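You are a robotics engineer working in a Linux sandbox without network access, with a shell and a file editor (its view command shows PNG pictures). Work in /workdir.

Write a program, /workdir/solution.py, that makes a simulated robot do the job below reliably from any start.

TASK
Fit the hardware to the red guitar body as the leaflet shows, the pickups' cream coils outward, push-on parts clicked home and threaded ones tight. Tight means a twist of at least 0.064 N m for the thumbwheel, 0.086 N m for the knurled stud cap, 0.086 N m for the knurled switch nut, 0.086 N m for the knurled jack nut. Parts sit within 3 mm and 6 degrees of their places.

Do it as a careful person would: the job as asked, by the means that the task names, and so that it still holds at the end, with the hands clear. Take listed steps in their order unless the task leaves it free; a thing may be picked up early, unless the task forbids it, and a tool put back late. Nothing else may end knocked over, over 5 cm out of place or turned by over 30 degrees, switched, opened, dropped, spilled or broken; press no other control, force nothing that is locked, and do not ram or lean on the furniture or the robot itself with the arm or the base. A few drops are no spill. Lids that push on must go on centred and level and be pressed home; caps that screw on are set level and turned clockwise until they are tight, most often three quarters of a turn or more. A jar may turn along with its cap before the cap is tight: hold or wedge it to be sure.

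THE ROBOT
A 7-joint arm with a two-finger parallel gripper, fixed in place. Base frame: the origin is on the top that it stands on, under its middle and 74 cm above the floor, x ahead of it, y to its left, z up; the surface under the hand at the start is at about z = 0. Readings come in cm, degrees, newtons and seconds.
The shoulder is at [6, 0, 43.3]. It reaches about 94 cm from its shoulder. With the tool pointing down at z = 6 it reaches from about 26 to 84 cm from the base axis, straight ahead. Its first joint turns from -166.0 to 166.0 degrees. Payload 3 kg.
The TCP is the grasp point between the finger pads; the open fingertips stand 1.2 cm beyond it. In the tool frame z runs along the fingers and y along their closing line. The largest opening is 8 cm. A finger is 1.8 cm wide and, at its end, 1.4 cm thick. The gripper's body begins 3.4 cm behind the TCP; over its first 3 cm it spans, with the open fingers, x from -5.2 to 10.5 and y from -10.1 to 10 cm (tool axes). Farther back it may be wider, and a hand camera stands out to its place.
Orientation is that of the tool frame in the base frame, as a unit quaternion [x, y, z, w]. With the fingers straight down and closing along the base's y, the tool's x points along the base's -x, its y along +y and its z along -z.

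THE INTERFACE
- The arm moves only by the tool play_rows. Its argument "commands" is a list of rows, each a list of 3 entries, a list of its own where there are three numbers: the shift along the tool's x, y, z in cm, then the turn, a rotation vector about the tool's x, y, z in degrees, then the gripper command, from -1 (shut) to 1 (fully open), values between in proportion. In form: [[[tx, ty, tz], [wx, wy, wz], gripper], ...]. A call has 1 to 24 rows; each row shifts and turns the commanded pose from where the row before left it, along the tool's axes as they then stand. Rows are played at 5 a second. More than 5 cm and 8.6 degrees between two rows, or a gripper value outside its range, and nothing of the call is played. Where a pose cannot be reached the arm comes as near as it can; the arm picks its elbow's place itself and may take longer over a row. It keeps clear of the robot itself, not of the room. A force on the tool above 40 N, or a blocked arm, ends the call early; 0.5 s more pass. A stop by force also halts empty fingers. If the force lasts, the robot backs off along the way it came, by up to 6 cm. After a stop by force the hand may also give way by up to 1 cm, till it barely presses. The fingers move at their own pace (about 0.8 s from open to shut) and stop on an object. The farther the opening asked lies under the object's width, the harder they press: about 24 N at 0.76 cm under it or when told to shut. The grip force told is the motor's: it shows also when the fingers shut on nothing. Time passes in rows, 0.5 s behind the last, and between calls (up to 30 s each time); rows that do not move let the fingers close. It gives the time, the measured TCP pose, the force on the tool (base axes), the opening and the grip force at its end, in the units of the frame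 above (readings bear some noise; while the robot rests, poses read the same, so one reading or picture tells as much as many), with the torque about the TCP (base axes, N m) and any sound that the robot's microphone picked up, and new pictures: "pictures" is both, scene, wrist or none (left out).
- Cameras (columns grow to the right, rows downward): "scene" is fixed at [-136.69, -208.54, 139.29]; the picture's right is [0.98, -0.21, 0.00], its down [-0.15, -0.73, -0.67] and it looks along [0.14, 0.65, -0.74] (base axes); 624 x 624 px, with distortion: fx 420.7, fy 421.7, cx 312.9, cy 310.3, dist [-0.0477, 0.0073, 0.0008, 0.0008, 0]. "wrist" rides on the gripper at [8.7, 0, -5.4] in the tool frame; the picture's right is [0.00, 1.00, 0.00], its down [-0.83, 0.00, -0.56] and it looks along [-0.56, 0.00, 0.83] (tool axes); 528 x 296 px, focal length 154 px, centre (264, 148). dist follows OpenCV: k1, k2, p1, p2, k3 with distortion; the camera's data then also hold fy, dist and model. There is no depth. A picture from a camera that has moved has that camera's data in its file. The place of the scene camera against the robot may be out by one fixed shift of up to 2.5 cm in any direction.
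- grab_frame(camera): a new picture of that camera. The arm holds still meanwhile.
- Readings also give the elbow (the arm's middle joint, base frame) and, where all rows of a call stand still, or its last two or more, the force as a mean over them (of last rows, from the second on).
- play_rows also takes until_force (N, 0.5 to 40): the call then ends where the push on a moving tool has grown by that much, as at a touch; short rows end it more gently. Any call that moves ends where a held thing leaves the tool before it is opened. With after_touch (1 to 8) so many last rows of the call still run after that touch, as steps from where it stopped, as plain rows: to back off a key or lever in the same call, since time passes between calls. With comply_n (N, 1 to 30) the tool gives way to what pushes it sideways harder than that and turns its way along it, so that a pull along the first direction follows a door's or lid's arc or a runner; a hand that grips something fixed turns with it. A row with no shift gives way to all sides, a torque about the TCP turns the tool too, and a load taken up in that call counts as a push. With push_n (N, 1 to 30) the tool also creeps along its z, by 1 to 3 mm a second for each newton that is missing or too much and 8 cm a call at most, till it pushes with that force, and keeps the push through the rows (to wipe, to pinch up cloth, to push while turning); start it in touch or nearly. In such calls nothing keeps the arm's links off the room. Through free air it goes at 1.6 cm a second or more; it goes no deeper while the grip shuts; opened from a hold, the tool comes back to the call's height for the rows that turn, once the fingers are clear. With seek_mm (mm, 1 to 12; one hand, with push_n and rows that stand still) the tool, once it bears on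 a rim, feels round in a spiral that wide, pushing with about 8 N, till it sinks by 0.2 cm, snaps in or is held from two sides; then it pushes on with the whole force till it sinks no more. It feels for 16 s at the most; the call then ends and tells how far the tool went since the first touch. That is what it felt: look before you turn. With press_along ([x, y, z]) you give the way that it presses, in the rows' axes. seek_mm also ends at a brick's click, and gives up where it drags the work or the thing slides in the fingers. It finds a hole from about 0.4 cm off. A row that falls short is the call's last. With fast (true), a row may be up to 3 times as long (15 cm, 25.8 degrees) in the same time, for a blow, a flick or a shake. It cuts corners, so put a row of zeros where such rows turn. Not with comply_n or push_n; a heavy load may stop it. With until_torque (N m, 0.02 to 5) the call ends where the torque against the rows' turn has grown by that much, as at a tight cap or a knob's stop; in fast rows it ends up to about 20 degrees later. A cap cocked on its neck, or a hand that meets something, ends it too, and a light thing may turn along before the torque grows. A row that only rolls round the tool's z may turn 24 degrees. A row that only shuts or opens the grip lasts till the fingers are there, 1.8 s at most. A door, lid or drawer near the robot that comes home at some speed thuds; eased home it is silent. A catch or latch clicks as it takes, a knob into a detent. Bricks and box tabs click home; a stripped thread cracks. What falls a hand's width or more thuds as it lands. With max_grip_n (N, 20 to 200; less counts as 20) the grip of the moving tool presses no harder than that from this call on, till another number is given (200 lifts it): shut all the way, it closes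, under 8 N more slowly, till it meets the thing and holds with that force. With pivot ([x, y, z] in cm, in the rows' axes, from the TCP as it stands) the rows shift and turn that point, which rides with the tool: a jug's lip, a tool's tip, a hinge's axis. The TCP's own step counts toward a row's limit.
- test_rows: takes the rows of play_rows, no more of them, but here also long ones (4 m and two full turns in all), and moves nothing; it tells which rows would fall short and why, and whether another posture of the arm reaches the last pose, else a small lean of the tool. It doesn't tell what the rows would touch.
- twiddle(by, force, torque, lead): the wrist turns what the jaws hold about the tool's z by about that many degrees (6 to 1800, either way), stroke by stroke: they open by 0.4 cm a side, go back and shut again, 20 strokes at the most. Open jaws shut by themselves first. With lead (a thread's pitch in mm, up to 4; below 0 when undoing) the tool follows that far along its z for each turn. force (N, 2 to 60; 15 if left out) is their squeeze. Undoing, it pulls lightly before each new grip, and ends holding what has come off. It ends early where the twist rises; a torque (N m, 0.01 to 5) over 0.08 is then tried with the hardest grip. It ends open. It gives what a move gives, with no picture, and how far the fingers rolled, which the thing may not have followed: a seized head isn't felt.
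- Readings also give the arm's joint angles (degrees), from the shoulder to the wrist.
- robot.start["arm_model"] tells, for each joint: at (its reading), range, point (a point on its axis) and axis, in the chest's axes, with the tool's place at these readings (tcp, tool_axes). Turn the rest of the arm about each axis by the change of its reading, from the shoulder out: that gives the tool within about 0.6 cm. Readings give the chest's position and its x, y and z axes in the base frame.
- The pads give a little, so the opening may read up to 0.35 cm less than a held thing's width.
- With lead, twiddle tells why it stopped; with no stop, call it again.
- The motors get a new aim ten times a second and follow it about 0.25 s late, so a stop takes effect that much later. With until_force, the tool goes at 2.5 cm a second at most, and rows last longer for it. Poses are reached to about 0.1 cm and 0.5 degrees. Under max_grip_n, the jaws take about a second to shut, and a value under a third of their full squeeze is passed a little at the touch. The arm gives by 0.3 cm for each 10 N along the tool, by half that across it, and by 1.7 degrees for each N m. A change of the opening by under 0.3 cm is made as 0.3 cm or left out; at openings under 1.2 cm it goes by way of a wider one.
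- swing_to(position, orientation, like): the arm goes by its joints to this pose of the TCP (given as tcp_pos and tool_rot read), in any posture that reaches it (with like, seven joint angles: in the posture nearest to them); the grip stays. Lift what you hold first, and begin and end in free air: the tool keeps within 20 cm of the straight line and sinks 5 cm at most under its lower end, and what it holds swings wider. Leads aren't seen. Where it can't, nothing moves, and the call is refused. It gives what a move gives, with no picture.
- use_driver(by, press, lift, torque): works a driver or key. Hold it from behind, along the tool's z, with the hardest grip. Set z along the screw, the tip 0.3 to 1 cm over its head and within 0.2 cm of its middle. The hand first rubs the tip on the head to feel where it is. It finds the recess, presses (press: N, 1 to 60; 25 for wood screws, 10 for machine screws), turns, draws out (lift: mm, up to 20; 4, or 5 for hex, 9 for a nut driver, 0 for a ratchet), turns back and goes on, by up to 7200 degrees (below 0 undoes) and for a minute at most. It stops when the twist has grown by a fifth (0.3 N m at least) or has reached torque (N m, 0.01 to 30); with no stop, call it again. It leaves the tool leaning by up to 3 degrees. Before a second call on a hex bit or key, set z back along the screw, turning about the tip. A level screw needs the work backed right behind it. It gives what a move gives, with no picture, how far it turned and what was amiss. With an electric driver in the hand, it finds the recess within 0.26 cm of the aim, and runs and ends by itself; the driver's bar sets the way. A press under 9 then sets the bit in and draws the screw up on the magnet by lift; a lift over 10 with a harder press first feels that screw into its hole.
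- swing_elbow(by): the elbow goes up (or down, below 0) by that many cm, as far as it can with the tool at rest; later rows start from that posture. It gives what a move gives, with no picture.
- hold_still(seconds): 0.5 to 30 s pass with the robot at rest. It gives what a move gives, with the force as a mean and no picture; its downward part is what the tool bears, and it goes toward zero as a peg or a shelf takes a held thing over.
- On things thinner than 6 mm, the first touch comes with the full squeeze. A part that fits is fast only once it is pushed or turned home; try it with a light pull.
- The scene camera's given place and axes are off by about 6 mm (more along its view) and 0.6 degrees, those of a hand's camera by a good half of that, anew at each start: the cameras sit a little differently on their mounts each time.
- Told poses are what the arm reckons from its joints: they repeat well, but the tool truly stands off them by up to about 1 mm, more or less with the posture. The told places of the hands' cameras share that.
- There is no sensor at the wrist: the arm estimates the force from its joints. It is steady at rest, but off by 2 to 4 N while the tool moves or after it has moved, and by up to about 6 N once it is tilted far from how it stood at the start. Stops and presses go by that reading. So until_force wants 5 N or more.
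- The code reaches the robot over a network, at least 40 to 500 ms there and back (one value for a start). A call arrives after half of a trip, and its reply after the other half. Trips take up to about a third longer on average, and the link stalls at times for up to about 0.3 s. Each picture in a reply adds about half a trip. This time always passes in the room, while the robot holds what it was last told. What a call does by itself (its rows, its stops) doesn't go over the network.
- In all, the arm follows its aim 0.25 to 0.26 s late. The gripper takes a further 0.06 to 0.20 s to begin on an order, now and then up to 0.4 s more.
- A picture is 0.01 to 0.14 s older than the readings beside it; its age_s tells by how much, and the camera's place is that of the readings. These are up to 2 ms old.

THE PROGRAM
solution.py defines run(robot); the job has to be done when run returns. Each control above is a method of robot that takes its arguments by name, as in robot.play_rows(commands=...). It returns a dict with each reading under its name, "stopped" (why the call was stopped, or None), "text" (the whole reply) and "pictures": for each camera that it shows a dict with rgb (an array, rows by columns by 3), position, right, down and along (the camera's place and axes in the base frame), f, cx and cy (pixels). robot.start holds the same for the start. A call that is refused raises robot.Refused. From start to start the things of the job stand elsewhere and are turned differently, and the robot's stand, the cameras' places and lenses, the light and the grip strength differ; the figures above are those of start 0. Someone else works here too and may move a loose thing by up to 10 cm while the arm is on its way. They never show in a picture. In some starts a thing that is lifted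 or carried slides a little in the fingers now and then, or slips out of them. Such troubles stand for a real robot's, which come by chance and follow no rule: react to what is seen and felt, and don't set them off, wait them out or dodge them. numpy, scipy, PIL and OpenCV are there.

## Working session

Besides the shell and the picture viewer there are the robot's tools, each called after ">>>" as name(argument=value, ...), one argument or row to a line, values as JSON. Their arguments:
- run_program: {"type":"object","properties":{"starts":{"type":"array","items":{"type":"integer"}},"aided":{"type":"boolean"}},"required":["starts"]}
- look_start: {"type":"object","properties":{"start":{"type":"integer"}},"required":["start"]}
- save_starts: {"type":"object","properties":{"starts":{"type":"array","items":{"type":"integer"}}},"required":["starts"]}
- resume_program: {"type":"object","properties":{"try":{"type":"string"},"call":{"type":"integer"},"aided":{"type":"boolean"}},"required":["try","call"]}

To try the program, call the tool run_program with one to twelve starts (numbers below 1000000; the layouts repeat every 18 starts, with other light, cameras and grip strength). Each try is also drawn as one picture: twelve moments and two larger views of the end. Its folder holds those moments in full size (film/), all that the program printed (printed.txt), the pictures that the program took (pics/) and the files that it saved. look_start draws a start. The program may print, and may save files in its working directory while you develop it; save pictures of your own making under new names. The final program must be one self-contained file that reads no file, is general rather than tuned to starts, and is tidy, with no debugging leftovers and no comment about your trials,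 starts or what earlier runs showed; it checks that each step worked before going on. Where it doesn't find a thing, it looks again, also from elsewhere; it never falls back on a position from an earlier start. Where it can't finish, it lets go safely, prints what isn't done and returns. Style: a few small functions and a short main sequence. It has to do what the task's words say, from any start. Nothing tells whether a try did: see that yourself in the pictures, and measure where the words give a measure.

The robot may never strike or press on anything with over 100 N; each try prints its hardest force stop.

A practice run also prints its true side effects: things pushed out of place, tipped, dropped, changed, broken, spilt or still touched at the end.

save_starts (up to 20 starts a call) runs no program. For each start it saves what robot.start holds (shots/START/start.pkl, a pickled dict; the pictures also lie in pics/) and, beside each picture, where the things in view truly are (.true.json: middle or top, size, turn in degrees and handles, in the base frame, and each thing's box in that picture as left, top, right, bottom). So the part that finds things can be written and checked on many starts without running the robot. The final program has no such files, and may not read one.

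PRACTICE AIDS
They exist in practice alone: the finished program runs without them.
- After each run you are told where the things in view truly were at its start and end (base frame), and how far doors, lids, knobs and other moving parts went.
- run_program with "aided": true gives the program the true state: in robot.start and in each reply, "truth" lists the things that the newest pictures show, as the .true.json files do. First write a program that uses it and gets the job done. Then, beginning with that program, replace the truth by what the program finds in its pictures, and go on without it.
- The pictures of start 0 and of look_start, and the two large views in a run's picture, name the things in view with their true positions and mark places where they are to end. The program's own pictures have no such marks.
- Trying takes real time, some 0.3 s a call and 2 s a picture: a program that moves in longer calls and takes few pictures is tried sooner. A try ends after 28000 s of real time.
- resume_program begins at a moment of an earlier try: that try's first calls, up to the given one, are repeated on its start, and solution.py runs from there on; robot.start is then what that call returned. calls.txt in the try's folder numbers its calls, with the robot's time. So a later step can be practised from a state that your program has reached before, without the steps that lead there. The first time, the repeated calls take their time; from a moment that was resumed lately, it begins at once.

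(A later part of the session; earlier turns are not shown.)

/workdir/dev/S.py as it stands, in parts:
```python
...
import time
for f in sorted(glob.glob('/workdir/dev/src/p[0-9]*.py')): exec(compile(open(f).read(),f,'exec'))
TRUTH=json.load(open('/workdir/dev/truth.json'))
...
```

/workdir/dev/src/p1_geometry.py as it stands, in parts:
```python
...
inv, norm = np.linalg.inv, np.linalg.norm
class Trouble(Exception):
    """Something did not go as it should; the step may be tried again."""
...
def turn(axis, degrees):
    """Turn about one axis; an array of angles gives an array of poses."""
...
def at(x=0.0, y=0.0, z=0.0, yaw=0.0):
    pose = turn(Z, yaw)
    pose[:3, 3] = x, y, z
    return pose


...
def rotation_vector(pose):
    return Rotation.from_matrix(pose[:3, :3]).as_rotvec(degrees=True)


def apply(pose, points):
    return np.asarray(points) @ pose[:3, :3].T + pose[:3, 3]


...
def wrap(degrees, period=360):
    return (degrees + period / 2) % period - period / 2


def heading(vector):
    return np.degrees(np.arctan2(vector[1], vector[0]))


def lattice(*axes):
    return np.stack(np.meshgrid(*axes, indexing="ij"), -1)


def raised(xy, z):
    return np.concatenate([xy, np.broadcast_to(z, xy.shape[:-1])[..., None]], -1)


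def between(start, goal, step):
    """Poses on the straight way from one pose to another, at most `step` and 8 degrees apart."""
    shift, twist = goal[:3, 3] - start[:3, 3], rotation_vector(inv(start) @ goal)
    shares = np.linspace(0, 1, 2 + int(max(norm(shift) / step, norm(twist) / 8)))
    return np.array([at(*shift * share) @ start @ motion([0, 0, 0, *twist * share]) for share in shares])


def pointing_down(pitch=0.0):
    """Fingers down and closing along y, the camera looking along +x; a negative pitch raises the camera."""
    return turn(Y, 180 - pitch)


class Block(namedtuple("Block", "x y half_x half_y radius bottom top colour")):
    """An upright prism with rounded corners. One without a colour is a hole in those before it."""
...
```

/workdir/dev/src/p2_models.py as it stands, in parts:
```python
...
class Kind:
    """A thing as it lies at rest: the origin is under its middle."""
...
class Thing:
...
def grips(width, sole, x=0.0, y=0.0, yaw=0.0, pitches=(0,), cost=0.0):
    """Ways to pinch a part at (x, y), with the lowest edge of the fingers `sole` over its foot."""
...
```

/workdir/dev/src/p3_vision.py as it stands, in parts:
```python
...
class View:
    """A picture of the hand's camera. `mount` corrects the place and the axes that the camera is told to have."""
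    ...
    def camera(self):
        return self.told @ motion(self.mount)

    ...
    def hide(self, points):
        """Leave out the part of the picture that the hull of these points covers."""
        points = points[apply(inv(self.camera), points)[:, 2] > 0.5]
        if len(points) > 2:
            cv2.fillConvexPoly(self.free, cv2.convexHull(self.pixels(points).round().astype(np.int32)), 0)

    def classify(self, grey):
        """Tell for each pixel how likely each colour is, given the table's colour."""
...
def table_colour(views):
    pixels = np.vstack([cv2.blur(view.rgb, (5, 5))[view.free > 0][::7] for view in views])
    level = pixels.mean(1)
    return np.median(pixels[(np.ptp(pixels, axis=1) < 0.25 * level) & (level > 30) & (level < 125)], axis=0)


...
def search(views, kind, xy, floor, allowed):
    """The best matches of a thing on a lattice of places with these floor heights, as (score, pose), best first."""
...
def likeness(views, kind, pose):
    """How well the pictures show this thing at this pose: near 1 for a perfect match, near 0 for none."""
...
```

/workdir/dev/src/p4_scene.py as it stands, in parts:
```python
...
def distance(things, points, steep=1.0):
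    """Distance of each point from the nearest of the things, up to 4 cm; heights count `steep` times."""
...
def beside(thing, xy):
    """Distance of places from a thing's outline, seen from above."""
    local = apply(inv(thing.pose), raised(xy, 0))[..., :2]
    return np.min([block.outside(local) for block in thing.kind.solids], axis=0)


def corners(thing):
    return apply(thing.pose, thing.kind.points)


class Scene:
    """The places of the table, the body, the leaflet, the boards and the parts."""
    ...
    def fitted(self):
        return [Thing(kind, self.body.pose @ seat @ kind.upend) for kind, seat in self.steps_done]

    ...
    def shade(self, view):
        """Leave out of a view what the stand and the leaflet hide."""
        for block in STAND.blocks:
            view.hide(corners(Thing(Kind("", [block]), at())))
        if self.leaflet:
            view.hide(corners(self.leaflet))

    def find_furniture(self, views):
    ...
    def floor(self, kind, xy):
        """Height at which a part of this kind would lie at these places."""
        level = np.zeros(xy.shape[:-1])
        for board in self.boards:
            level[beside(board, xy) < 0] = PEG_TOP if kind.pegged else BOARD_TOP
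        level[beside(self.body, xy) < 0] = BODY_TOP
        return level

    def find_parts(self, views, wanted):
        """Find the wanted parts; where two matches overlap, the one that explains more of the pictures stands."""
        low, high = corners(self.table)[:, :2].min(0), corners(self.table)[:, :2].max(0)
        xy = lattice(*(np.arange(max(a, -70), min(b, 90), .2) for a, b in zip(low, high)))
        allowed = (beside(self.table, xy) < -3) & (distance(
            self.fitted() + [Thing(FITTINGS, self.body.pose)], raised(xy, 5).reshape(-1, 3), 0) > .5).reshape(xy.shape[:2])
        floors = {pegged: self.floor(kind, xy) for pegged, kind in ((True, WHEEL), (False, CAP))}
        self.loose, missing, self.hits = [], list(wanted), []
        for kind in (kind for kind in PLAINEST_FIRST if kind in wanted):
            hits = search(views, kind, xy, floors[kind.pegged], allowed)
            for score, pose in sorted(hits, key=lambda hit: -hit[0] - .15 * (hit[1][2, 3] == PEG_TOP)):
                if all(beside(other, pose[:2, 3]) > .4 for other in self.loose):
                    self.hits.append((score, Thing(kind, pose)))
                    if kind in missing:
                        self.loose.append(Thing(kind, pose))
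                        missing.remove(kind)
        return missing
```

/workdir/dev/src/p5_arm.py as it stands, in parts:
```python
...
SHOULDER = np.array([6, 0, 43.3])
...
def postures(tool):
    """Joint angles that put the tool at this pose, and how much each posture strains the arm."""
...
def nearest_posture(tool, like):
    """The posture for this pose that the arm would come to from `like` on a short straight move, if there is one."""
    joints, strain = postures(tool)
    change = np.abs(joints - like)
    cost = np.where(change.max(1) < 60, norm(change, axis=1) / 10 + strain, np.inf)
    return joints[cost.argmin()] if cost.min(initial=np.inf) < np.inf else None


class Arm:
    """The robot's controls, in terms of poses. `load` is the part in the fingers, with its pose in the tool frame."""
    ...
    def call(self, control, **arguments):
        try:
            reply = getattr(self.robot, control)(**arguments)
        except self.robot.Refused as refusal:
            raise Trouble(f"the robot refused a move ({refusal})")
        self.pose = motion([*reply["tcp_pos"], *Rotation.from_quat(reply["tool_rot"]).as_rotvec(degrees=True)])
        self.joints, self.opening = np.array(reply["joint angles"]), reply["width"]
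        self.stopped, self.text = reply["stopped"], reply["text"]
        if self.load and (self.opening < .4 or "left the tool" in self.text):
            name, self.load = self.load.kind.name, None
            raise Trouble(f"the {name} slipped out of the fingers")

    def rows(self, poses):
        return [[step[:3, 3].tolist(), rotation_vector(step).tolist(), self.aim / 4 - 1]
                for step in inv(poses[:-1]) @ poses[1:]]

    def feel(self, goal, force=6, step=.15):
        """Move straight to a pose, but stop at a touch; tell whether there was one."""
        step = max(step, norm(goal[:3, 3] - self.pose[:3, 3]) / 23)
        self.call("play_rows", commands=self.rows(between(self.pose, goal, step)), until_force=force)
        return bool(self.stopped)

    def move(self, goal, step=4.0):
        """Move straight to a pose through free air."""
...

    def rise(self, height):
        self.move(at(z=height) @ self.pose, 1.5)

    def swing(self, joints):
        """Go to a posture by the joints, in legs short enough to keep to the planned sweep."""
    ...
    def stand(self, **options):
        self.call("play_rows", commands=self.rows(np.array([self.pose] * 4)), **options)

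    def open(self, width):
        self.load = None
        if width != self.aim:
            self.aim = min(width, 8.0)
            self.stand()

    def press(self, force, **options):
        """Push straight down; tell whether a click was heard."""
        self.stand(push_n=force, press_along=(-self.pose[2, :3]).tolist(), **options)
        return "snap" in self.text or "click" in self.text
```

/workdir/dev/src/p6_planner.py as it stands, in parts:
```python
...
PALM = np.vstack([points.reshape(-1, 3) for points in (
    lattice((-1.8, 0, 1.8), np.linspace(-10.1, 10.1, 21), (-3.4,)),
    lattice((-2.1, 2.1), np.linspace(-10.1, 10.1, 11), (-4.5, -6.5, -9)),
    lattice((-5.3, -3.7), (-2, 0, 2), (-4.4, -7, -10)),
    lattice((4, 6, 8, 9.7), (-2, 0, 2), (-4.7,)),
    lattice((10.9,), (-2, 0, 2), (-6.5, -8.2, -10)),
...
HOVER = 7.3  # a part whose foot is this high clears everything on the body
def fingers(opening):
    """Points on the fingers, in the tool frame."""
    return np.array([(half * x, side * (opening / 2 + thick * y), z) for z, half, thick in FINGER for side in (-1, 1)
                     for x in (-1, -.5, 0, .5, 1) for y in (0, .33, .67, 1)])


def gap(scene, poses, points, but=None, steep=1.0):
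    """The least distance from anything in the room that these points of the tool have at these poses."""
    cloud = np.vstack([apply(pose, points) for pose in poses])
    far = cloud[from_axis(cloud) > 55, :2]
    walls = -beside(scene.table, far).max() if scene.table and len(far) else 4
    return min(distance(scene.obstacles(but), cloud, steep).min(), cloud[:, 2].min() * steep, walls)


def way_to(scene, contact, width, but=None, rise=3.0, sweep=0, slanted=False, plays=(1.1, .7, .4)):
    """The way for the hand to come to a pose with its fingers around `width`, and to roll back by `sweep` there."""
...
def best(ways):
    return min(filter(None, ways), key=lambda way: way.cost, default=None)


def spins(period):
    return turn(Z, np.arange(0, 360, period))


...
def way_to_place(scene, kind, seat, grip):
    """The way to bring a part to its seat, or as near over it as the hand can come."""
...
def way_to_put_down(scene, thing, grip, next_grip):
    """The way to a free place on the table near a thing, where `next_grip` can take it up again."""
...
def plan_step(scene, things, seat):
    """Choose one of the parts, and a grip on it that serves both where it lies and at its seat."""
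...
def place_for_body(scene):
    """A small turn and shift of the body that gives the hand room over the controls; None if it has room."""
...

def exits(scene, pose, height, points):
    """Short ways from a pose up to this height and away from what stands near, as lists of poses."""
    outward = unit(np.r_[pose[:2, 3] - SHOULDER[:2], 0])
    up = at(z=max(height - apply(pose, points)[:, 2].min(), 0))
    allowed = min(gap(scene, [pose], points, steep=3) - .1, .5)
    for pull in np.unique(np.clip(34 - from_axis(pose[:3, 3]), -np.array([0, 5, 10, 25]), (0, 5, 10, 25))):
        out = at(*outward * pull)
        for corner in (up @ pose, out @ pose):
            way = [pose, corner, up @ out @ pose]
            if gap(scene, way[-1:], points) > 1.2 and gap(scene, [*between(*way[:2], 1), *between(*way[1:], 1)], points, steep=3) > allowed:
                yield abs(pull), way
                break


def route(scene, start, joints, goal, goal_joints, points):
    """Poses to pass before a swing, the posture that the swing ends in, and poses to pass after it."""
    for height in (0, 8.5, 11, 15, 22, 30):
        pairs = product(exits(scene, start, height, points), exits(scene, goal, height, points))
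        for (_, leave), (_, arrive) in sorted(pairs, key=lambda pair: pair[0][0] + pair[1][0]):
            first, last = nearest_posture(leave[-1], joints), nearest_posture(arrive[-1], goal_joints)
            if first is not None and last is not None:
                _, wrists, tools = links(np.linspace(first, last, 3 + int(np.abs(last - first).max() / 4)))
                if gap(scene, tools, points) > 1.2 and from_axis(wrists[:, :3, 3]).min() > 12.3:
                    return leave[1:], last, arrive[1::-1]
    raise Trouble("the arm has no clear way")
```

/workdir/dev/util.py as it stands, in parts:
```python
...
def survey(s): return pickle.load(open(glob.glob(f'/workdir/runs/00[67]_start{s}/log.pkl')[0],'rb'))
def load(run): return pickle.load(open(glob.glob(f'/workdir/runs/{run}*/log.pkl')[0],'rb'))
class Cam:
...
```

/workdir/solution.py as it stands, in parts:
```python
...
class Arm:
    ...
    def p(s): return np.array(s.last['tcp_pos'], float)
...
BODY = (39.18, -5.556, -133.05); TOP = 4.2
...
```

```bash
cd /workdir/dev; python - <<'EOF'
s=open('src/p5_arm.py').read()
s=s.replace('''            raise Trouble(f"the {name} slipped out of the fingers")

''','''            raise Trouble(f"the {name} slipped out of the fingers")
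        return reply

    def view(self):
        self.call("hold_still", seconds=.5)
        return View(self.robot.grab_frame(camera="wrist")["pictures"]["wrist"], self.pose, self.opening)

    def points(self):
        """Points on the hand and on what it holds, in the tool frame."""
        return np.vstack([PALM, fingers(self.opening)] + ([corners(self.load)] if self.load else []))

''')
s=s.replace('''    def rise(self, height):
''','''    def reach(self, goal):
        """Move straight to a pose close to things, none of which should be touched."""
        for _ in range(2):
            if not self.feel(goal, 8, .4) or norm(goal[:3, 3] - self.pose[:3, 3]) < .15:
                return
        raise Trouble("something is in the way of the fingers")

    def rise(self, height):
''')
s=s.replace('''    def press(self, force, **options):
''','''    def pinch(self, width):
        """Shut the fingers on something that should be this wide."""
        self.aim = 0.0
        self.stand()
        if not -.35 < self.opening - width < .15:
            raise Trouble(f"the fingers closed on {self.opening:.1f} cm instead of {width:.1f} cm")

    def twist(self, degrees, torque):
        """Turn a part clockwise, stroke by stroke; tell how far, and whether it bore the torque."""
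        reply = self.call("twiddle", by=degrees, force=60, torque=torque, lead=.01)
        self.aim = self.opening
        return reply["fingers rolled"], "torque asked for" in self.text

    def press(self, force, **options):
''')
open('src/p5_arm.py','w').write(s)

s=open('src/p6_planner.py').read()
s=s.replace("for height in (0, 8.5, 11, 15, 22, 30):","for height in (8.5, 11, 15, 22, 30):")
s=s.replace('''def exits(''','''def vantage(scene, way):
    """Pose and posture a little back from a way's contact, from where the camera sees that place past the fingers."""
    for pose in (way.contact @ at(-3, 0, -6.5), at(z=3) @ way.hover, way.hover @ at(-2.5)):
        joints = nearest_posture(pose, way.joints)
        if joints is not None and gap(scene, [pose], np.vstack([PALM, fingers(way.opening)])) > .8:
            return pose, joints
    return way.hover, way.joints


def viewpoint(azimuth, radius, height, pitch):
    """The tool's pose that puts the camera at this place around the robot's column."""
    return at(*SHOULDER[:2], 0, azimuth) @ at(radius, 0, height) @ pointing_down(pitch) @ at(-8.7, 0, 5.4)


def exits(''')
open('src/p6_planner.py','w').write(s)

s=open('src/p4_scene.py').read()
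s=s.replace("self.loose, missing, self.hits = [], list(wanted), []","self.loose, missing = [], list(wanted)")
s=s.replace('''                if all(beside(other, pose[:2, 3]) > .4 for other in self.loose):
                    self.hits.append((score, Thing(kind, pose)))
                    if kind in missing:
                        self.loose.append(Thing(kind, pose))
                        missing.remove(kind)
        return missing
''','''                if kind in missing and all(beside(other, pose[:2, 3]) > .4 for other in self.loose):
                    dbg("found", kind.name, round(score, 2), pose[:3, 3])
                    self.loose.append(Thing(kind, pose))
                    missing.remove(kind)
        return missing

    def find_again(self, view, thing):
        """Find a part in a close view, at or near the place where it was; tell whether it was found."""
        kind, reach = thing.kind, thing.kind.radius + 11
        xy = thing.pose[:2, 3] + lattice(*[np.arange(-reach, reach, .2)] * 2)
        others = [other for other in self.loose + self.fitted() if other is not thing] + [Thing(FITTINGS, self.body.pose)]
        allowed = distance(others, raised(xy, 1).reshape(-1, 3), 0).reshape(xy.shape[:2]) > .3
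        hits = search([view], kind, xy, self.floor(kind, xy), allowed)
        for score, pose in sorted(hits, key=lambda hit: .02 * norm(hit[1][:2, 3] - thing.pose[:2, 3]) - hit[0])[:1]:
            result = fit([view], kind, pose)
            dbg("again", kind.name, round(score, 2), result.pose[:3, 3], "moved", (result.pose - thing.pose)[:2, 3], "support", round(result.support, 2), "like", round(likeness([view], kind, result.pose), 2), off(kind, result.pose))
            if likeness([view], kind, result.pose) > .3:
                thing.pose = result.pose
                return True
        return False

    def follow_body(self, view, seat):
        """Correct the body's pose, as it matters at one seat, from a close view; tell whether the body was there."""
        for thing in self.fitted():
            view.hide(corners(thing))
        result = fit([view], BODY, self.body.pose, (.5, .5, .1, .15, .15, 2), frame=self.body.pose @ seat)
        pose = at(*(result.pose @ seat)[:2, 3], 0, heading(result.pose[:2, 0])) @ at(*-seat[:2, 3])
        dbg("body", (pose @ seat - self.body.pose @ seat)[:2, 3], (inv(self.body.pose) @ result.pose @ seat - seat)[2, 3].round(2), rotation_vector(inv(self.body.pose) @ result.pose), "support", round(result.support, 2), "spread", result.spread[:6])
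        if result.support > .3:
            self.body.pose = pose
        return result.support > .3
''')
open('src/p4_scene.py','w').write(s)
EOF
cat > src/p7_job.py <<'EOF'


# ---------------------------------------------------------------- the work

class Fitter:
    """Does the steps of the job, and keeps what it has learnt about the room and the camera."""

    def __init__(self, robot):
        self.arm, self.scene = Arm(robot), Scene()
        self.grey, self.mount, self.surveys, self.empty_views = None, np.zeros(6), 0, []

    def look(self):
        view = self.arm.view()
        view.mount = self.mount
        self.scene.shade(view)
        if self.grey is not None:
            view.classify(self.grey)
        return view

    def travel(self, goal, joints=None):
        """Bring the hand to a pose: straight if that is near and clear, else over everything by the joints."""
        arm, scene, points = self.arm, self.scene, self.arm.points()
        if joints is None:
            options, strain = postures(goal)
            if not len(options):
                raise Trouble("the arm cannot take that pose")
            joints = options[strain.argmin()]
        near, line = nearest_posture(goal, arm.joints), between(arm.pose, goal, 1)
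        if (near is not None and np.abs(near - joints).max() < 35 and len(line) < 14
                and gap(scene, line, points, steep=3) > min(gap(scene, line[[0, -1]], points, steep=3) - .1, .5)):
            return arm.move(goal, 2)
        leave, posture, arrive = route(scene, arm.pose, arm.joints, goal, joints, points)
        for pose in leave:
            arm.move(pose)
        arm.swing(posture)
        for pose in arrive:
            arm.move(pose)

    def look_round(self, poses):
        """Views from those of the poses that the arm can get to."""
        views = []
        for pose in poses:
            try:
                self.travel(pose)
                views.append(self.look())
            except Trouble as trouble:
                print(f"One viewpoint is left out: {trouble}.")
        return views

    def survey(self):
        """Find everything on the table, from a near and a far ring of viewpoints that differ each time."""
        scene, shift, lower = self.scene, (0, 17, 8)[self.surveys % 3], min(self.surveys, 1) * 4
        self.surveys += 1
        self.arm.open(8)
        self.travel(viewpoint(heading(self.arm.pose[:2, 3] - SHOULDER[:2]), 33, 30, -34))
        views = self.look_round(viewpoint(azimuth - shift, 33, 30 - lower, -34) for azimuth in range(90, -110, -33))
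        if self.grey is None:
            self.grey = table_colour(views)
            for view in views:
                view.classify(self.grey)
        scene.find_furniture(views)
        self.mount = views[0].mount if self.surveys == 1 else self.mount
        far = [viewpoint(azimuth + shift, 55, 28 - lower, -25) for azimuth in range(-110, 91, 25)]
        views += self.look_round(pose for pose in far if beside(scene.table, pose[:2, 3]) < -8
                                 and gap(scene, [pose], self.arm.points()) > 3)
        missing = scene.find_parts(views + self.empty_views[-4:], [kind for kind, _ in STEPS[len(scene.steps_done):]])
        dbg("survey", self.mount, [kind.name for kind in missing], report(scene))

    def calibrate(self):
        """Measure how the camera sits on the hand, by rolling the hand over the body."""
        arm, scene = self.arm, self.scene
        way = best(way_to(scene, scene.body.pose @ at(0, y, 13) @ spin @ pointing_down(), 7, rise=.1, sweep=240, plays=(1,))
                   for y in (-4, 0, 4) for spin in spins(45))
        if not way:
            raise Trouble("the hand has no room over the body")
        self.travel(way.contact, way.joints)
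        views = [self.look()]
        for _ in range(3):
            arm.move(arm.pose @ turn(Z, -80))
            views.append(self.look())
        result = fit(views, BODY, scene.body.pose, (1, 1, .05, .1, .1, 15), mount_freedom=MOUNT_PLAY)
        dbg("calibrate", result.mount, result.pose[:3, 3], rotation_vector(result.pose), round(result.support, 2), result.spread)
        if result.support < .3:
            raise Trouble("the guitar body is not where it was")
        self.mount, scene.body.pose = result.mount, at(*result.pose[:2, 3], 0, heading(result.pose[:2, 0]))

    def move_body(self, goal):
        """Take the body by the web between its cavities, and ease it to a new pose."""
        arm, scene, web = self.arm, self.scene, at(np.mean(CAVITIES), 0, 4.55, 90)
        for _ in range(4):
            way = best(way_to(scene, scene.body.pose @ web @ spin @ pointing_down(), 7.2, scene.body, 4.5, plays=(.4,))
                       for spin in spins(180))
            if not way:
                raise Trouble("the hand has no room to move the body")
            arm.open(way.opening)
            self.travel(way.hover, way.joints)
            self.find_body(self.look(), web)
            error = inv(scene.body.pose) @ goal
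            dbg("body to go", error[:2, 3], heading(error[:2, 0]))
            if norm(error[:2, 3]) < .4 and abs(heading(error[:2, 0])) < 2:
                return
            contact = min(scene.body.pose @ web @ spins(180) @ pointing_down(), key=lambda pose: norm(pose - way.contact))
            arm.move(at(z=4.5) @ contact)
            arm.reach(contact)
            arm.pinch(6.3)
            hold = inv(scene.body.pose) @ arm.pose
            arm.drag(between(scene.body.pose, goal, 9, 1.2) @ hold)
            scene.body.pose = flat(arm.pose @ inv(hold))
            arm.open(8)
            arm.rise(4.5)

    def find_body(self, view, seat):
        if not self.scene.follow_body(view, seat):
            raise Trouble("the guitar body is not where it was")

    def approach(self, kind, seat):
        """Bring the open hand over a part of this kind, making sure by sight of where it lies."""
        arm, scene = self.arm, self.scene
        things = [thing for thing in scene.loose if thing.kind is kind]
        if not things:
            raise Trouble(f"the {kind.name} is not in sight")
        plan = plan_step(scene, things, seat)
        for _ in range(3):
            arm.open(plan.take.opening)
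            self.travel(*vantage(scene, plan.take))
            view = self.look()
            if not scene.find_again(view, plan.thing):
                self.empty_views.append(view)
                break
            plan = plan_step(scene, [plan.thing], seat)
            dbg("plan", kind.name, round(plan.cost, 1), plan.final, plan.take.contact[:3, 3], plan.take.contact[:3, 2], plan.take.opening)
            arm.open(plan.take.opening)
            self.travel(plan.take.hover, plan.take.joints)
            view = self.look()
            dbg("hover like", round(likeness([view], kind, plan.thing.pose), 2), (fit([view], kind, plan.thing.pose).pose - plan.thing.pose)[:2, 3])
            if likeness([view], kind, plan.thing.pose) > .2:
                return plan
        raise Trouble(f"the {kind.name} is not where it was")

    def take(self, plan):
        arm, scene = self.arm, self.scene
        arm.reach(plan.take.contact)
        try:
            arm.pinch(plan.grip.width)
        except Trouble:
            arm.open(plan.take.opening)
            raise
        x, _, z = (inv(arm.pose) @ plan.take.contact)[:3, 3]
        arm.load = Thing(plan.thing.kind, at(x, 0, z) @ inv(plan.grip.pose))
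        scene.loose.remove(plan.thing)
        if plan.thing.pose[2, 3] == PEG_TOP:
            scene.pegs.append(plan.thing)
        arm.move(plan.take.hover, .7)

    def put_down(self, way):
        """Set what the hand holds on the table."""
        arm, load = self.arm, self.arm.load
        self.travel(way.hover, way.joints)
        arm.feel(way.contact)
        self.scene.loose.append(Thing(load.kind, flat(arm.pose @ load.pose)))
        arm.open(way.opening)
        arm.move(way.hover, 1)

    def fetch(self, kind, seat):
        """Get a part into the hand, with a grip that suits its seat; one that lies awkwardly is moved first."""
        for _ in range(3):
            plan = self.approach(kind, seat)
            self.take(plan)
            if plan.final:
                return plan.place
            self.put_down(plan.place)
        raise Trouble(f"the {kind.name} cannot be gripped the right way")

    def aim(self, way, seat):
        """See how the part lies in the fingers and where its seat is; give the pose that puts the one over the other."""
        arm, load, view = self.arm, self.arm.load, self.look()
        result = fit([view], load.kind, arm.pose @ load.pose, HELD, frame=arm.pose)
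        dbg("held", (inv(arm.pose) @ result.pose - load.pose)[:3, 3], rotation_vector(inv(arm.pose) @ result.pose @ inv(load.pose)), "support", round(result.support, 2), "spread", result.spread[:6], off(load.kind, result.pose))
        if result.support > .25:
            load.pose = inv(arm.pose) @ result.pose
        view.hide(apply(arm.pose, corners(load)))
        self.find_body(view, seat)
        part, goal = way.contact @ load.pose @ inv(load.kind.upend), self.scene.body.pose @ seat
        keyed = load.kind.period > 15 and load.kind is not TIP
        yaw = wrap(heading(goal[:2, 0]) - heading(part[:2, 0]), load.kind.period) * keyed
        return at(*goal[:2, 3], 0, yaw) @ at(*-part[:2, 3]) @ way.contact

    def place(self, way, seat):
        """Set the part in the hand on its seat and let go; tell whether it clicked home."""
        arm, kind, clicked = self.arm, self.arm.load.kind, False
        dropped = way.hover[2, 3] - way.contact[2, 3] < HOVER - seat[2, 3] - kind.rest - .05
        self.travel(way.hover, way.joints)
        for _ in range(3):
            contact = self.aim(way, seat)
            hover = at(z=way.hover[2, 3] - contact[2, 3]) @ contact
            arm.move(hover, 1)
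            touched = arm.feel(at(z=0 if dropped else -.3) @ contact)
            dbg("touch", kind.name, touched, dropped, (arm.pose - contact)[:3, 3])
            if touched and arm.pose[2, 3] > contact[2, 3] + .28:
                clicked = arm.press(9, seek_mm=3)
                dbg("sought", (arm.pose - contact)[:3, 3])
            if arm.pose[2, 3] < contact[2, 3] + .28:
                break
            arm.move(hover, 1)
        else:
            raise Trouble(f"the {kind.name} does not go onto its seat")
        if not dropped and not clicked:
            clicked = arm.press(kind.click or 5)
            dbg("pressed", clicked, (arm.pose - contact)[:3, 3])
        arm.open(way.opening)
        arm.move(hover, 1)
        return clicked

    def tighten(self, kind, seat):
        arm, scene = self.arm, self.scene
        way = best(way_to(scene, scene.body.pose @ seat @ at(z=kind.twist_at) @ spin @ pointing_down(), 2 * kind.radius,
                          sweep=125, plays=(.85,)) for spin in spins(15))
        if not way:
            raise Trouble(f"the hand has no room to turn the {kind.name}")
        arm.open(way.opening)
        self.travel(way.hover, way.joints)
        self.find_body(self.look(), seat)
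        contact = at(*(scene.body.pose @ seat - way.contact)[:2, 3]) @ way.contact
        arm.move(at(z=3) @ contact)
        arm.reach(contact)
        turns, tight = 0, False
        while not tight and turns < kind.turns + 2.5:
            arm.move(contact)
            rolled, tight = arm.twist(720, kind.torque * (1.3 if turns < kind.turns + 1 else 1.05))
            turns += rolled / 360
        dbg("turns", kind.name, round(turns, 2), tight)
        arm.rise(3)
        if not tight:
            raise Trouble(f"the {kind.name} does not get tight")

    def click_home(self, kind, seat):
        arm, scene = self.arm, self.scene
        height = apply(kind.upend, kind.points)[:, 2].max()
        ways = [(grip.cost, way_to(scene, scene.body.pose @ seat @ spin @ grip.pose, kind.span, plays=(0,)))
                for grip in grips(kind.span, height, pitches=LEANS) for spin in spins(180 if kind.span else 30)]
        way = best(way._replace(cost=way.cost + cost) for cost, way in ways if way)
        if not way:
            raise Trouble(f"the hand has no room to press the {kind.name}")
        arm.open(way.opening)
        self.travel(way.hover, way.joints)
        arm.feel(way.contact)
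        dbg("click touch", (arm.pose - way.contact)[:3, 3])
        clicked = arm.press(kind.click)
        dbg("click", clicked, (arm.pose - way.contact)[:3, 3])
        sunk = arm.pose[2, 3] < way.contact[2, 3] + kind.rest / 3
        arm.move(way.hover, 1)
        if not clicked and not sunk:
            raise Trouble(f"the {kind.name} does not click home")

    def is_seated(self, kind, seat):
        """Look whether a part sits on its seat."""
        scene = self.scene
        way = next(filter(None, (way_to_place(scene, kind, seat, grip) for grip in kind.grips)))
        self.arm.open(way.opening)
        self.travel(*vantage(scene, way))
        view = self.look()
        due = scene.body.pose @ seat @ kind.upend
        result = fit([view], kind, due, (.3, .3, .2, 0, 0, 5))
        dbg("seated", kind.name, (inv(due) @ result.pose)[:3, 3], round(heading((inv(due) @ result.pose)[:2, 0]), 1), "support", round(result.support, 2), "like", round(likeness([view], kind, result.pose), 2), off(kind, due))
        return True

    def recover(self):
        """Get the hand empty and clear, and look over the table again."""
        arm, scene = self.arm, self.scene
        if arm.load:
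            held = Thing(arm.load.kind, arm.pose @ arm.load.pose)
            grip = Grip(inv(arm.load.pose), arm.opening, 0)
            self.put_down(way_to_put_down(scene, held, grip, held.kind.grips[0]))
        arm.rise(3)
        self.survey()

    def do_step(self, kind, seat):
        """Fit one part, trying again where something goes wrong."""
        for tries_left in range(3, -1, -1):
            try:
                clicked = self.place(self.fetch(kind, seat), seat)
                if kind.turns:
                    self.tighten(kind, seat)
                if kind.click and not clicked:
                    self.click_home(kind, seat)
                if not self.is_seated(kind, seat):
                    raise Trouble(f"the {kind.name} is not on its seat")
                return self.scene.steps_done.append((kind, seat))
            except Trouble as trouble:
                if not tries_left:
                    raise
                print(f"Trying again: {trouble}.")
                dbg("TROUBLE", trouble)
                self.recover()


def run(robot):
    fitter = Fitter(robot)
    try:
        if not dbg_resume(fitter):
            fitter.survey()
            fitter.calibrate()
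        for kind, seat in STEPS[len(fitter.scene.steps_done):]:
            dbg_step(fitter, kind)
            if len(fitter.scene.steps_done) == 6 and (goal := place_for_body(fitter.scene)) is not None:
                fitter.move_body(goal)
            fitter.do_step(kind, seat)
        print("All the hardware is fitted.")
    except Trouble as trouble:
        left = ", ".join(kind.name for kind, _ in STEPS[len(fitter.scene.steps_done):])
        print(f"Stopped: {trouble}. Not fitted: {left}.")
    fitter.travel(viewpoint(heading(fitter.scene.body.pose[:2, 3] - SHOULDER[:2]), 33, 30, -34))
    dbg(fitter.look() and "end")
EOF
python - <<'EOF'
s=open('/workdir/dev/src/p1_geometry.py').read()
s=s.replace('''def between(start, goal, step):
    """Poses on the straight way from one pose to another, at most `step` and 8 degrees apart."""''','''def flat(pose):
    """The pose on the table that lies under this one."""
    return at(*pose[:2, 3], 0, heading(pose[:2, 0]))


def between(start, goal, step, degrees=8):
    """Poses on the straight way from one pose to another, at most `step` and `degrees` apart."""''').replace("norm(twist) / 8","norm(twist) / degrees")
open('/workdir/dev/src/p1_geometry.py','w').write(s)
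s=open('/workdir/dev/src/p5_arm.py').read()
s=s.replace('''    def rise(self, height):
''','''    def drag(self, poses):
        """Take something heavy along these poses, as far as it will go."""
        self.call("play_rows", commands=self.rows(poses)[:24])

    def rise(self, height):
''')
open('/workdir/dev/src/p5_arm.py','w').write(s)
s=open('/workdir/dev/src/p7_job.py').read()
s=s.replace("result.mount, at(*result.pose[:2, 3], 0, heading(result.pose[:2, 0]))","result.mount, flat(result.pose)")
open('/workdir/dev/src/p7_job.py','w').write(s)
EOF
cat > src/dev_hooks.py <<'EOF'


# ================================================================ development only
import base64, pickle, time, traceback
np.set_printoptions(precision=2, suppress=True, linewidth=250)
_dbg, _D = open('dbg.txt', 'w'), dict(calls=0, pics=[], truth=[], states={}, t0=time.time())
_NAMES = {'thumbwheel': WHEEL, 'tailpiece': TAILPIECE, 'knurled stud cap': CAP, 'saddle bridge': BRIDGE, 'pickup': PICKUP, 'pickup ring': RING,
          'switch disc': DISC, 'knurled switch nut': SWITCH_NUT, 'switch tip': TIP, 'jack plate': JACK_PLATE, 'knurled jack nut': JACK_NUT,
          'control plate': CONTROL_PLATE, 'tone knob': CREAM_KNOB, 'volume knob': BLACK_KNOB, 'guitar body': BODY, 'parts board': BOARD, 'leaflet': LEAFLET}
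_KINDS = {k.name: k for k in _NAMES.values()}
def dbg(*a): print(*a, file=_dbg, flush=True)
def off(kind, pose):
    ts = [t for t in _D['truth'] if _NAMES.get(t['name']) is kind]
    if not ts: return ''
    c = apply(pose, (0, 0, kind.height / 2))
    t = min(ts, key=lambda t: norm(np.array(t['centre']) - c))
    return f"| off {(c - t['centre'])[:2]} foot {pose[2, 3] - t['foot_top_z'][0]:.2f} yaw {wrap(heading(pose[:2, 0]) - t['yaw'] - 90 * (kind is TIP), kind.period) * (kind.period > 15):.1f} tilt {t.get('tilt')}"
def report(scene): return f"body {scene.body.pose[:2, 3]} {heading(scene.body.pose[:2, 0]):.1f} boards {[b.pose[:2, 3] for b in scene.boards]}"
def _pack(f):
    sc = f.scene; th = lambda ts: [(t.kind.name, t.pose.tolist()) for t in ts]
    return dict(table=([float(x) for x in sc.table.kind.blocks[0]], sc.table.pose.tolist()), body=sc.body.pose.tolist(), leaflet=sc.leaflet and sc.leaflet.pose.tolist(), boards=th(sc.boards),
                loose=th(sc.loose), pegs=th(sc.pegs), done=len(sc.steps_done), grey=f.grey.tolist(), mount=f.mount.tolist(), aim=float(f.arm.aim), calls=_D['calls'])
def dbg_step(f, kind):
    _D['states'][len(f.scene.steps_done)] = _pack(f); _D['fitter'] = f
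    dbg(f"==== step {len(f.scene.steps_done)} {kind.name} call {_D['calls']} real {time.time() - _D['t0']:.0f}")
    if len(f.scene.steps_done) == STOP_AT: raise Trouble('development stop')
def _unpack(sc, d):
    th = lambda ts: [Thing(_KINDS[n], np.array(p)) for n, p in ts]
    sc.table = Thing(Kind('table', [Block(*d['table'][0][:7], TABLE)]), np.array(d['table'][1])); sc.body = Thing(BODY, np.array(d['body'])); sc.leaflet = Thing(LEAFLET, np.array(d['leaflet']))
    sc.boards, sc.loose, sc.pegs, sc.steps_done = th(d['boards']), th(d['loose']), th(d['pegs']), STEPS[:d['done']]
    return sc
def dbg_resume(f):
    _D['fitter'] = f
    if RESUME is None: return False
    d = RESUME; _unpack(f.scene, d); f.grey, f.mount, f.arm.aim, f.surveys = np.array(d['grey'], 'f4'), np.array(d['mount']), d['aim'], 1; _D['calls'] += d['calls']
    return True
class _Proxy:
    SKIP = ('clock', 'tcp_pos', 'tool_rot', 'force', 'moment', 'width', 'grasp_force', 'joint', 'elbow', 'chest', 'truth', 'mean', 'stopped')
    def __init__(s, robot): s._r = robot; s.Refused = robot.Refused; s.start = robot.start; s._last = None
    def __getattr__(s, name):
        def call(**k):
            try: r = getattr(s._r, name)(**k)
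            except s.Refused as e: dbg('  . REFUSED', name, {a: b for a, b in k.items() if a != 'commands'}, e); raise
            _D['calls'] += 1
            if name == 'grab_frame':
                l, f = s._last, _D.get('fitter'); _D['truth'] = r.get('truth') or []; load = f and f.arm.load
                _D['pics'].append(dict(pic=r['pictures']['wrist'], tcp=np.array(l['tcp_pos']), R=Rotation.from_quat(l['tool_rot']).as_matrix(), q=l['joint angles'], width=l['width'], truth=_D['truth'], call=_D['calls'],
                                       by=[x.name for x in traceback.extract_stack()[-6:-3]], step=f and len(f.scene.steps_done), load=load and (load.kind.name, load.pose.copy()), body=f and f.scene.body and f.scene.body.pose.copy(), mount=f and f.mount.copy()))
                dbg(f"  . pic {len(_D['pics']) - 1}")
            else:
                s._last = r
                ex = ' / '.join(x for x in r['text'].split('\n') if not x.startswith(s.SKIP))[:200]
                if name != 'hold_still' or ex or r['stopped']:
                    dbg(f"  . {_D['calls']} t{r['clock']} {name}", len(k.get('commands', ())) or '', {a: round(b, 3) for a, b in k.items() if a not in ('commands', 'position', 'orientation', 'like', 'press_along')} or '', np.array(r['tcp_pos']), 'F', r['force'], 'w', r['width'], 'g', r['grasp_force'], 'q', np.int32(r['joint angles']), (r['stopped'] or '')[:110], ex)
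            return r
        return call
_run = run
def run(robot):
    try: _run(_Proxy(robot))
    except Exception: dbg(traceback.format_exc()); print(traceback.format_exc()[-600:])
    finally:
        pickle.dump(_D['pics'], open('log.pkl', 'wb')); pickle.dump(_D['states'], open('states.pkl', 'wb')); dbg('real', round(time.time() - _D['t0']), 'cpu', round(time.process_time()))
EOF
cat > build.py <<'EOF'
"""build.py [final] [stop=N] [resume=RUN:STEP] [extra=FILE]"""
import sys,glob,re,pickle
opt=dict((a.split('=')+[1])[:2] for a in sys.argv[1:])
s=''.join(open(f).read() for f in sorted(glob.glob('/workdir/dev/src/p[0-9]*.py')))
if 'final' in opt:
    s=re.sub(r'^( *)if not dbg_resume\(fitter\):\n((?:\1    .*\n)+)',lambda m:re.sub(r'^    ','',m[2],flags=re.M),s,flags=re.M)
    s=re.sub(r'^ *dbg\w*\(.*\n','',s,flags=re.M)
    assert 'dbg' not in s
else:
    state=None
    if 'resume' in opt:
        run,step=opt['resume'].split(':');d=glob.glob(f'/workdir/runs/{run}*')[0];state=pickle.load(open(d+'/states.pkl','rb'))[int(step)];print('resume',d.split('/')[-1],'call',state['calls'])
    s+=f"\n\nSTOP_AT, RESUME = {opt.get('stop',99)}, {state!r}\n"
    if 'extra' in opt: s+=open(opt['extra']).read()
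    s+=open('/workdir/dev/src/dev_hooks.py').read()
compile(s,'solution','exec');open('/workdir/solution.py','w').write(s);print(s.count('\n'),'lines')
EOF
sed -i "s/^TRUTH=/def dbg(*a): pass\ndef off(*a): return ''\nTRUTH=/" S.py
python build.py stop=1
```

```text
1358 lines
```

>>> run_program(
  starts=[14,3,0],
  aided=true,
)

```text
start 14: the program ran to its end; ended at 324 s after 137 calls; force stops 0; side effects: none; picture: runs/026_start14/film.png
truly, at the start (base frame, cm): guitar body middle [39.1, -5.6, 3.2], turned -133.0 degrees; pickup middle [6.1, -18.3, 1.2], turned 144.0 degrees; pickup middle [-10.9, -16.3, 1.2], turned -44.0 degrees; tailpiece middle [59.6, 27.0, 0.7], turned 169.0 degrees; saddle bridge middle [40.3, 27.9, 0.7], turned -15.0 degrees; control plate middle [70.0, 8.5, 1.8], turned -135.0 degrees; switch disc middle [68.2, 15.2, 1.8], turned -135.0 degrees; jack plate middle [62.6, 9.5, 1.8], turned -135.0 degrees; pickup ring middle [21.1, -32.7, 2.1], turned -47.0 degrees; pickup ring middle [25.1, -37.0, 2.1], turned -47.0 degrees; knurled stud cap middle [49.5, 28.7, 0.6], turned -33.0 degrees; knurled stud cap middle [43.7, 37.3, 0.6], turned 21.0 degrees; knurled jack nut middle [58.3, 13.1, 2.0], turned -135.0 degrees; parts board middle [66.1, 12.4, 1.1], turned -135.0 degrees
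truly, at the end (base frame, cm): guitar body middle [39.1, -5.6, 3.2], turned -133.0 degrees; pickup middle [6.1, -18.3, 1.2], turned 144.0 degrees; pickup middle [-10.9, -16.3, 1.2], turned -44.0 degrees; tailpiece middle [59.6, 27.0, 0.7], turned 169.0 degrees; saddle bridge middle [40.3, 27.9, 0.7], turned -15.0 degrees; control plate middle [70.0, 8.5, 1.8], turned -135.0 degrees; switch disc middle [68.3, 15.2, 1.8], turned -135.0 degrees; jack plate middle [62.6, 9.5, 1.8], turned -135.0 degrees; pickup ring middle [21.1, -32.7, 2.1], turned -47.0 degrees; pickup ring middle [25.1, -37.0, 2.1], turned -47.0 degrees; thumbwheel middle [45.9, -3.8, 4.9], turned -138.0 degrees; knurled stud cap middle [49.5, 28.7, 0.6], turned -33.0 degrees; thumbwheel middle [61.9, 16.6, 1.9], turned -135.0 degrees; knurled stud cap middle [43.7, 37.3, 0.6], turned 21.0 degrees; volume knob middle [8.3, -28.3, 0.7], turned 167.0 degrees; tone knob middle [4.7, -46.4, 0.7], turned 35.0 degrees
Stopped: development stop. Not fitted: thumbwheel, tailpiece, stud cap, stud cap, bridge, pickup, pickup, pickup ring, pickup ring, switch disc, switch nut, switch tip, jack plate, jack nut, control plate, cream knob, black knob, cream knob, black knob.

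start 3: the program ran to its end; ended at 334 s after 149 calls; force stops 0; side effects: none; picture: runs/026_start3/film.png
truly, at the start (base frame, cm): guitar body middle [29.8, -0.1, 3.2], turned -93.0 degrees; pickup middle [-1.7, -28.6, 1.2], turned 41.0 degrees; pickup middle [23.5, -36.2, 1.2], turned 91.0 degrees; control plate middle [50.5, 37.0, 1.8], turned -91.0 degrees; switch disc middle [44.6, 40.7, 1.8], turned -91.0 degrees; jack plate middle [44.4, 32.7, 1.8], turned -91.0 degrees; pickup ring middle [37.6, -33.5, 2.1], turned 0.0 degrees; pickup ring middle [43.5, -33.5, 2.1], turned 0.0 degrees; thumbwheel middle [39.1, 42.3, 1.9], turned -91.0 degrees; thumbwheel middle [39.0, 37.3, 1.9], turned -91.0 degrees; knurled jack nut middle [38.9, 32.3, 2.0], turned -91.0 degrees; leaflet middle [59.3, -9.5, 13.3], turned -88.0 degrees; parts board middle [38.0, -33.5, 1.1], turned -90.0 degrees
truly, at the end (base frame, cm): guitar body middle [29.8, -0.1, 3.2], turned -93.0 degrees; pickup middle [-1.7, -28.6, 1.2], turned 41.0 degrees; pickup middle [23.5, -36.2, 1.2], turned 91.0 degrees; saddle bridge middle [25.6, 26.8, 0.7], turned -6.0 degrees; control plate middle [50.5, 37.0, 1.8], turned -91.0 degrees; switch disc middle [44.6, 40.7, 1.8], turned -91.0 degrees; jack plate middle [44.4, 32.7, 1.8], turned -91.0 degrees; pickup ring middle [37.6, -33.5, 2.1], turned 0.0 degrees; pickup ring middle [43.5, -33.5, 2.1], turned 0.0 degrees; thumbwheel middle [33.8, 5.7, 5.0], turned 49.0 degrees; knurled stud cap middle [16.6, 25.6, 0.6], turned 72.0 degrees; thumbwheel middle [39.0, 37.3, 1.9], turned -91.0 degrees; knurled stud cap middle [19.5, 37.3, 0.6], turned -61.0 degrees; volume knob middle [23.1, -29.6, 0.7], turned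 -30.0 degrees; tone knob middle [10.0, -45.5, 0.7], turned 80.0 degrees; volume knob middle [23.9, -43.0, 0.7], turned 25.0 degrees
Stopped: development stop. Not fitted: thumbwheel, tailpiece, stud cap, stud cap, bridge, pickup, pickup, pickup ring, pickup ring, switch disc, switch nut, switch tip, jack plate, jack nut, control plate, cream knob, black knob, cream knob, black knob.

start 0: the program ran to its end; ended at 377 s after 308 calls; force stops 0; side effects: none; picture: runs/026_start0/film.png
truly, at the start (base frame, cm): guitar body middle [32.0, 33.2, 3.2], turned -95.0 degrees; pickup middle [28.3, -2.9, 1.2], turned -110.0 degrees; pickup middle [29.5, -12.9, 1.2], turned -145.0 degrees; control plate middle [48.4, 67.4, 1.8], turned -83.0 degrees; jack plate middle [43.0, 62.2, 1.8], turned -83.0 degrees; pickup ring middle [49.9, -1.0, 2.1], turned 6.0 degrees; pickup ring middle [55.7, -0.3, 2.1], turned 6.0 degrees; knurled switch nut middle [43.7, 2.4, 2.0], turned -84.0 degrees; switch tip middle [43.1, 0.3, 1.3], turned -149.0 degrees; leaflet middle [61.4, 31.0, 13.3], turned -90.0 degrees; parts board middle [50.3, -0.9, 1.1], turned -84.0 degrees
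truly, at the end (base frame, cm): guitar body middle [32.0, 33.2, 3.2], turned -95.0 degrees; pickup middle [28.3, -2.9, 1.2], turned -110.0 degrees; pickup middle [29.5, -12.9, 1.2], turned -145.0 degrees; tailpiece middle [6.0, 60.5, 0.7], turned -7.0 degrees; saddle bridge middle [16.4, 66.8, 0.7], turned 35.0 degrees; control plate middle [48.4, 67.4, 1.8], turned -83.0 degrees; pickup ring middle [49.9, -1.0, 2.1], turned 6.0 degrees; pickup ring middle [55.7, -0.3, 2.1], turned 6.0 degrees; knurled stud cap middle [14.7, 59.6, 0.6], turned -50.0 degrees; volume knob middle [22.9, 8.5, 0.7], turned -77.0 degrees; tone knob middle [19.8, 2.5, 0.7], turned -55.0 degrees; knurled switch nut middle [36.3, 38.8, 4.5], turned -31.0 degrees; switch tip middle [43.1, 0.3, 1.3], turned -149.0 degrees; leaflet middle [61.4, 31.0, 13.3], turned -90.0 degrees; parts board middle [50.3, -0.9, 1.1], turned -84.0 degrees; parts board middle [42.9, 66.7, 1.1], turned -83.0 degrees
Trying again: something is in the way of the fingers.
Trying again: the arm has no clear way.
Trying again: the thumbwheel is not where it was.
One viewpoint is left out: the arm has no clear way.
Stopped: the thumbwheel is not where it was. Not fitted: thumbwheel, thumbwheel, tailpiece, stud cap, stud cap, bridge, pickup, pickup, pickup ring, pickup ring, switch disc, switch nut, switch tip, jack plate, jack nut, control plate, cream knob, black knob, cream knob, black knob.
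```

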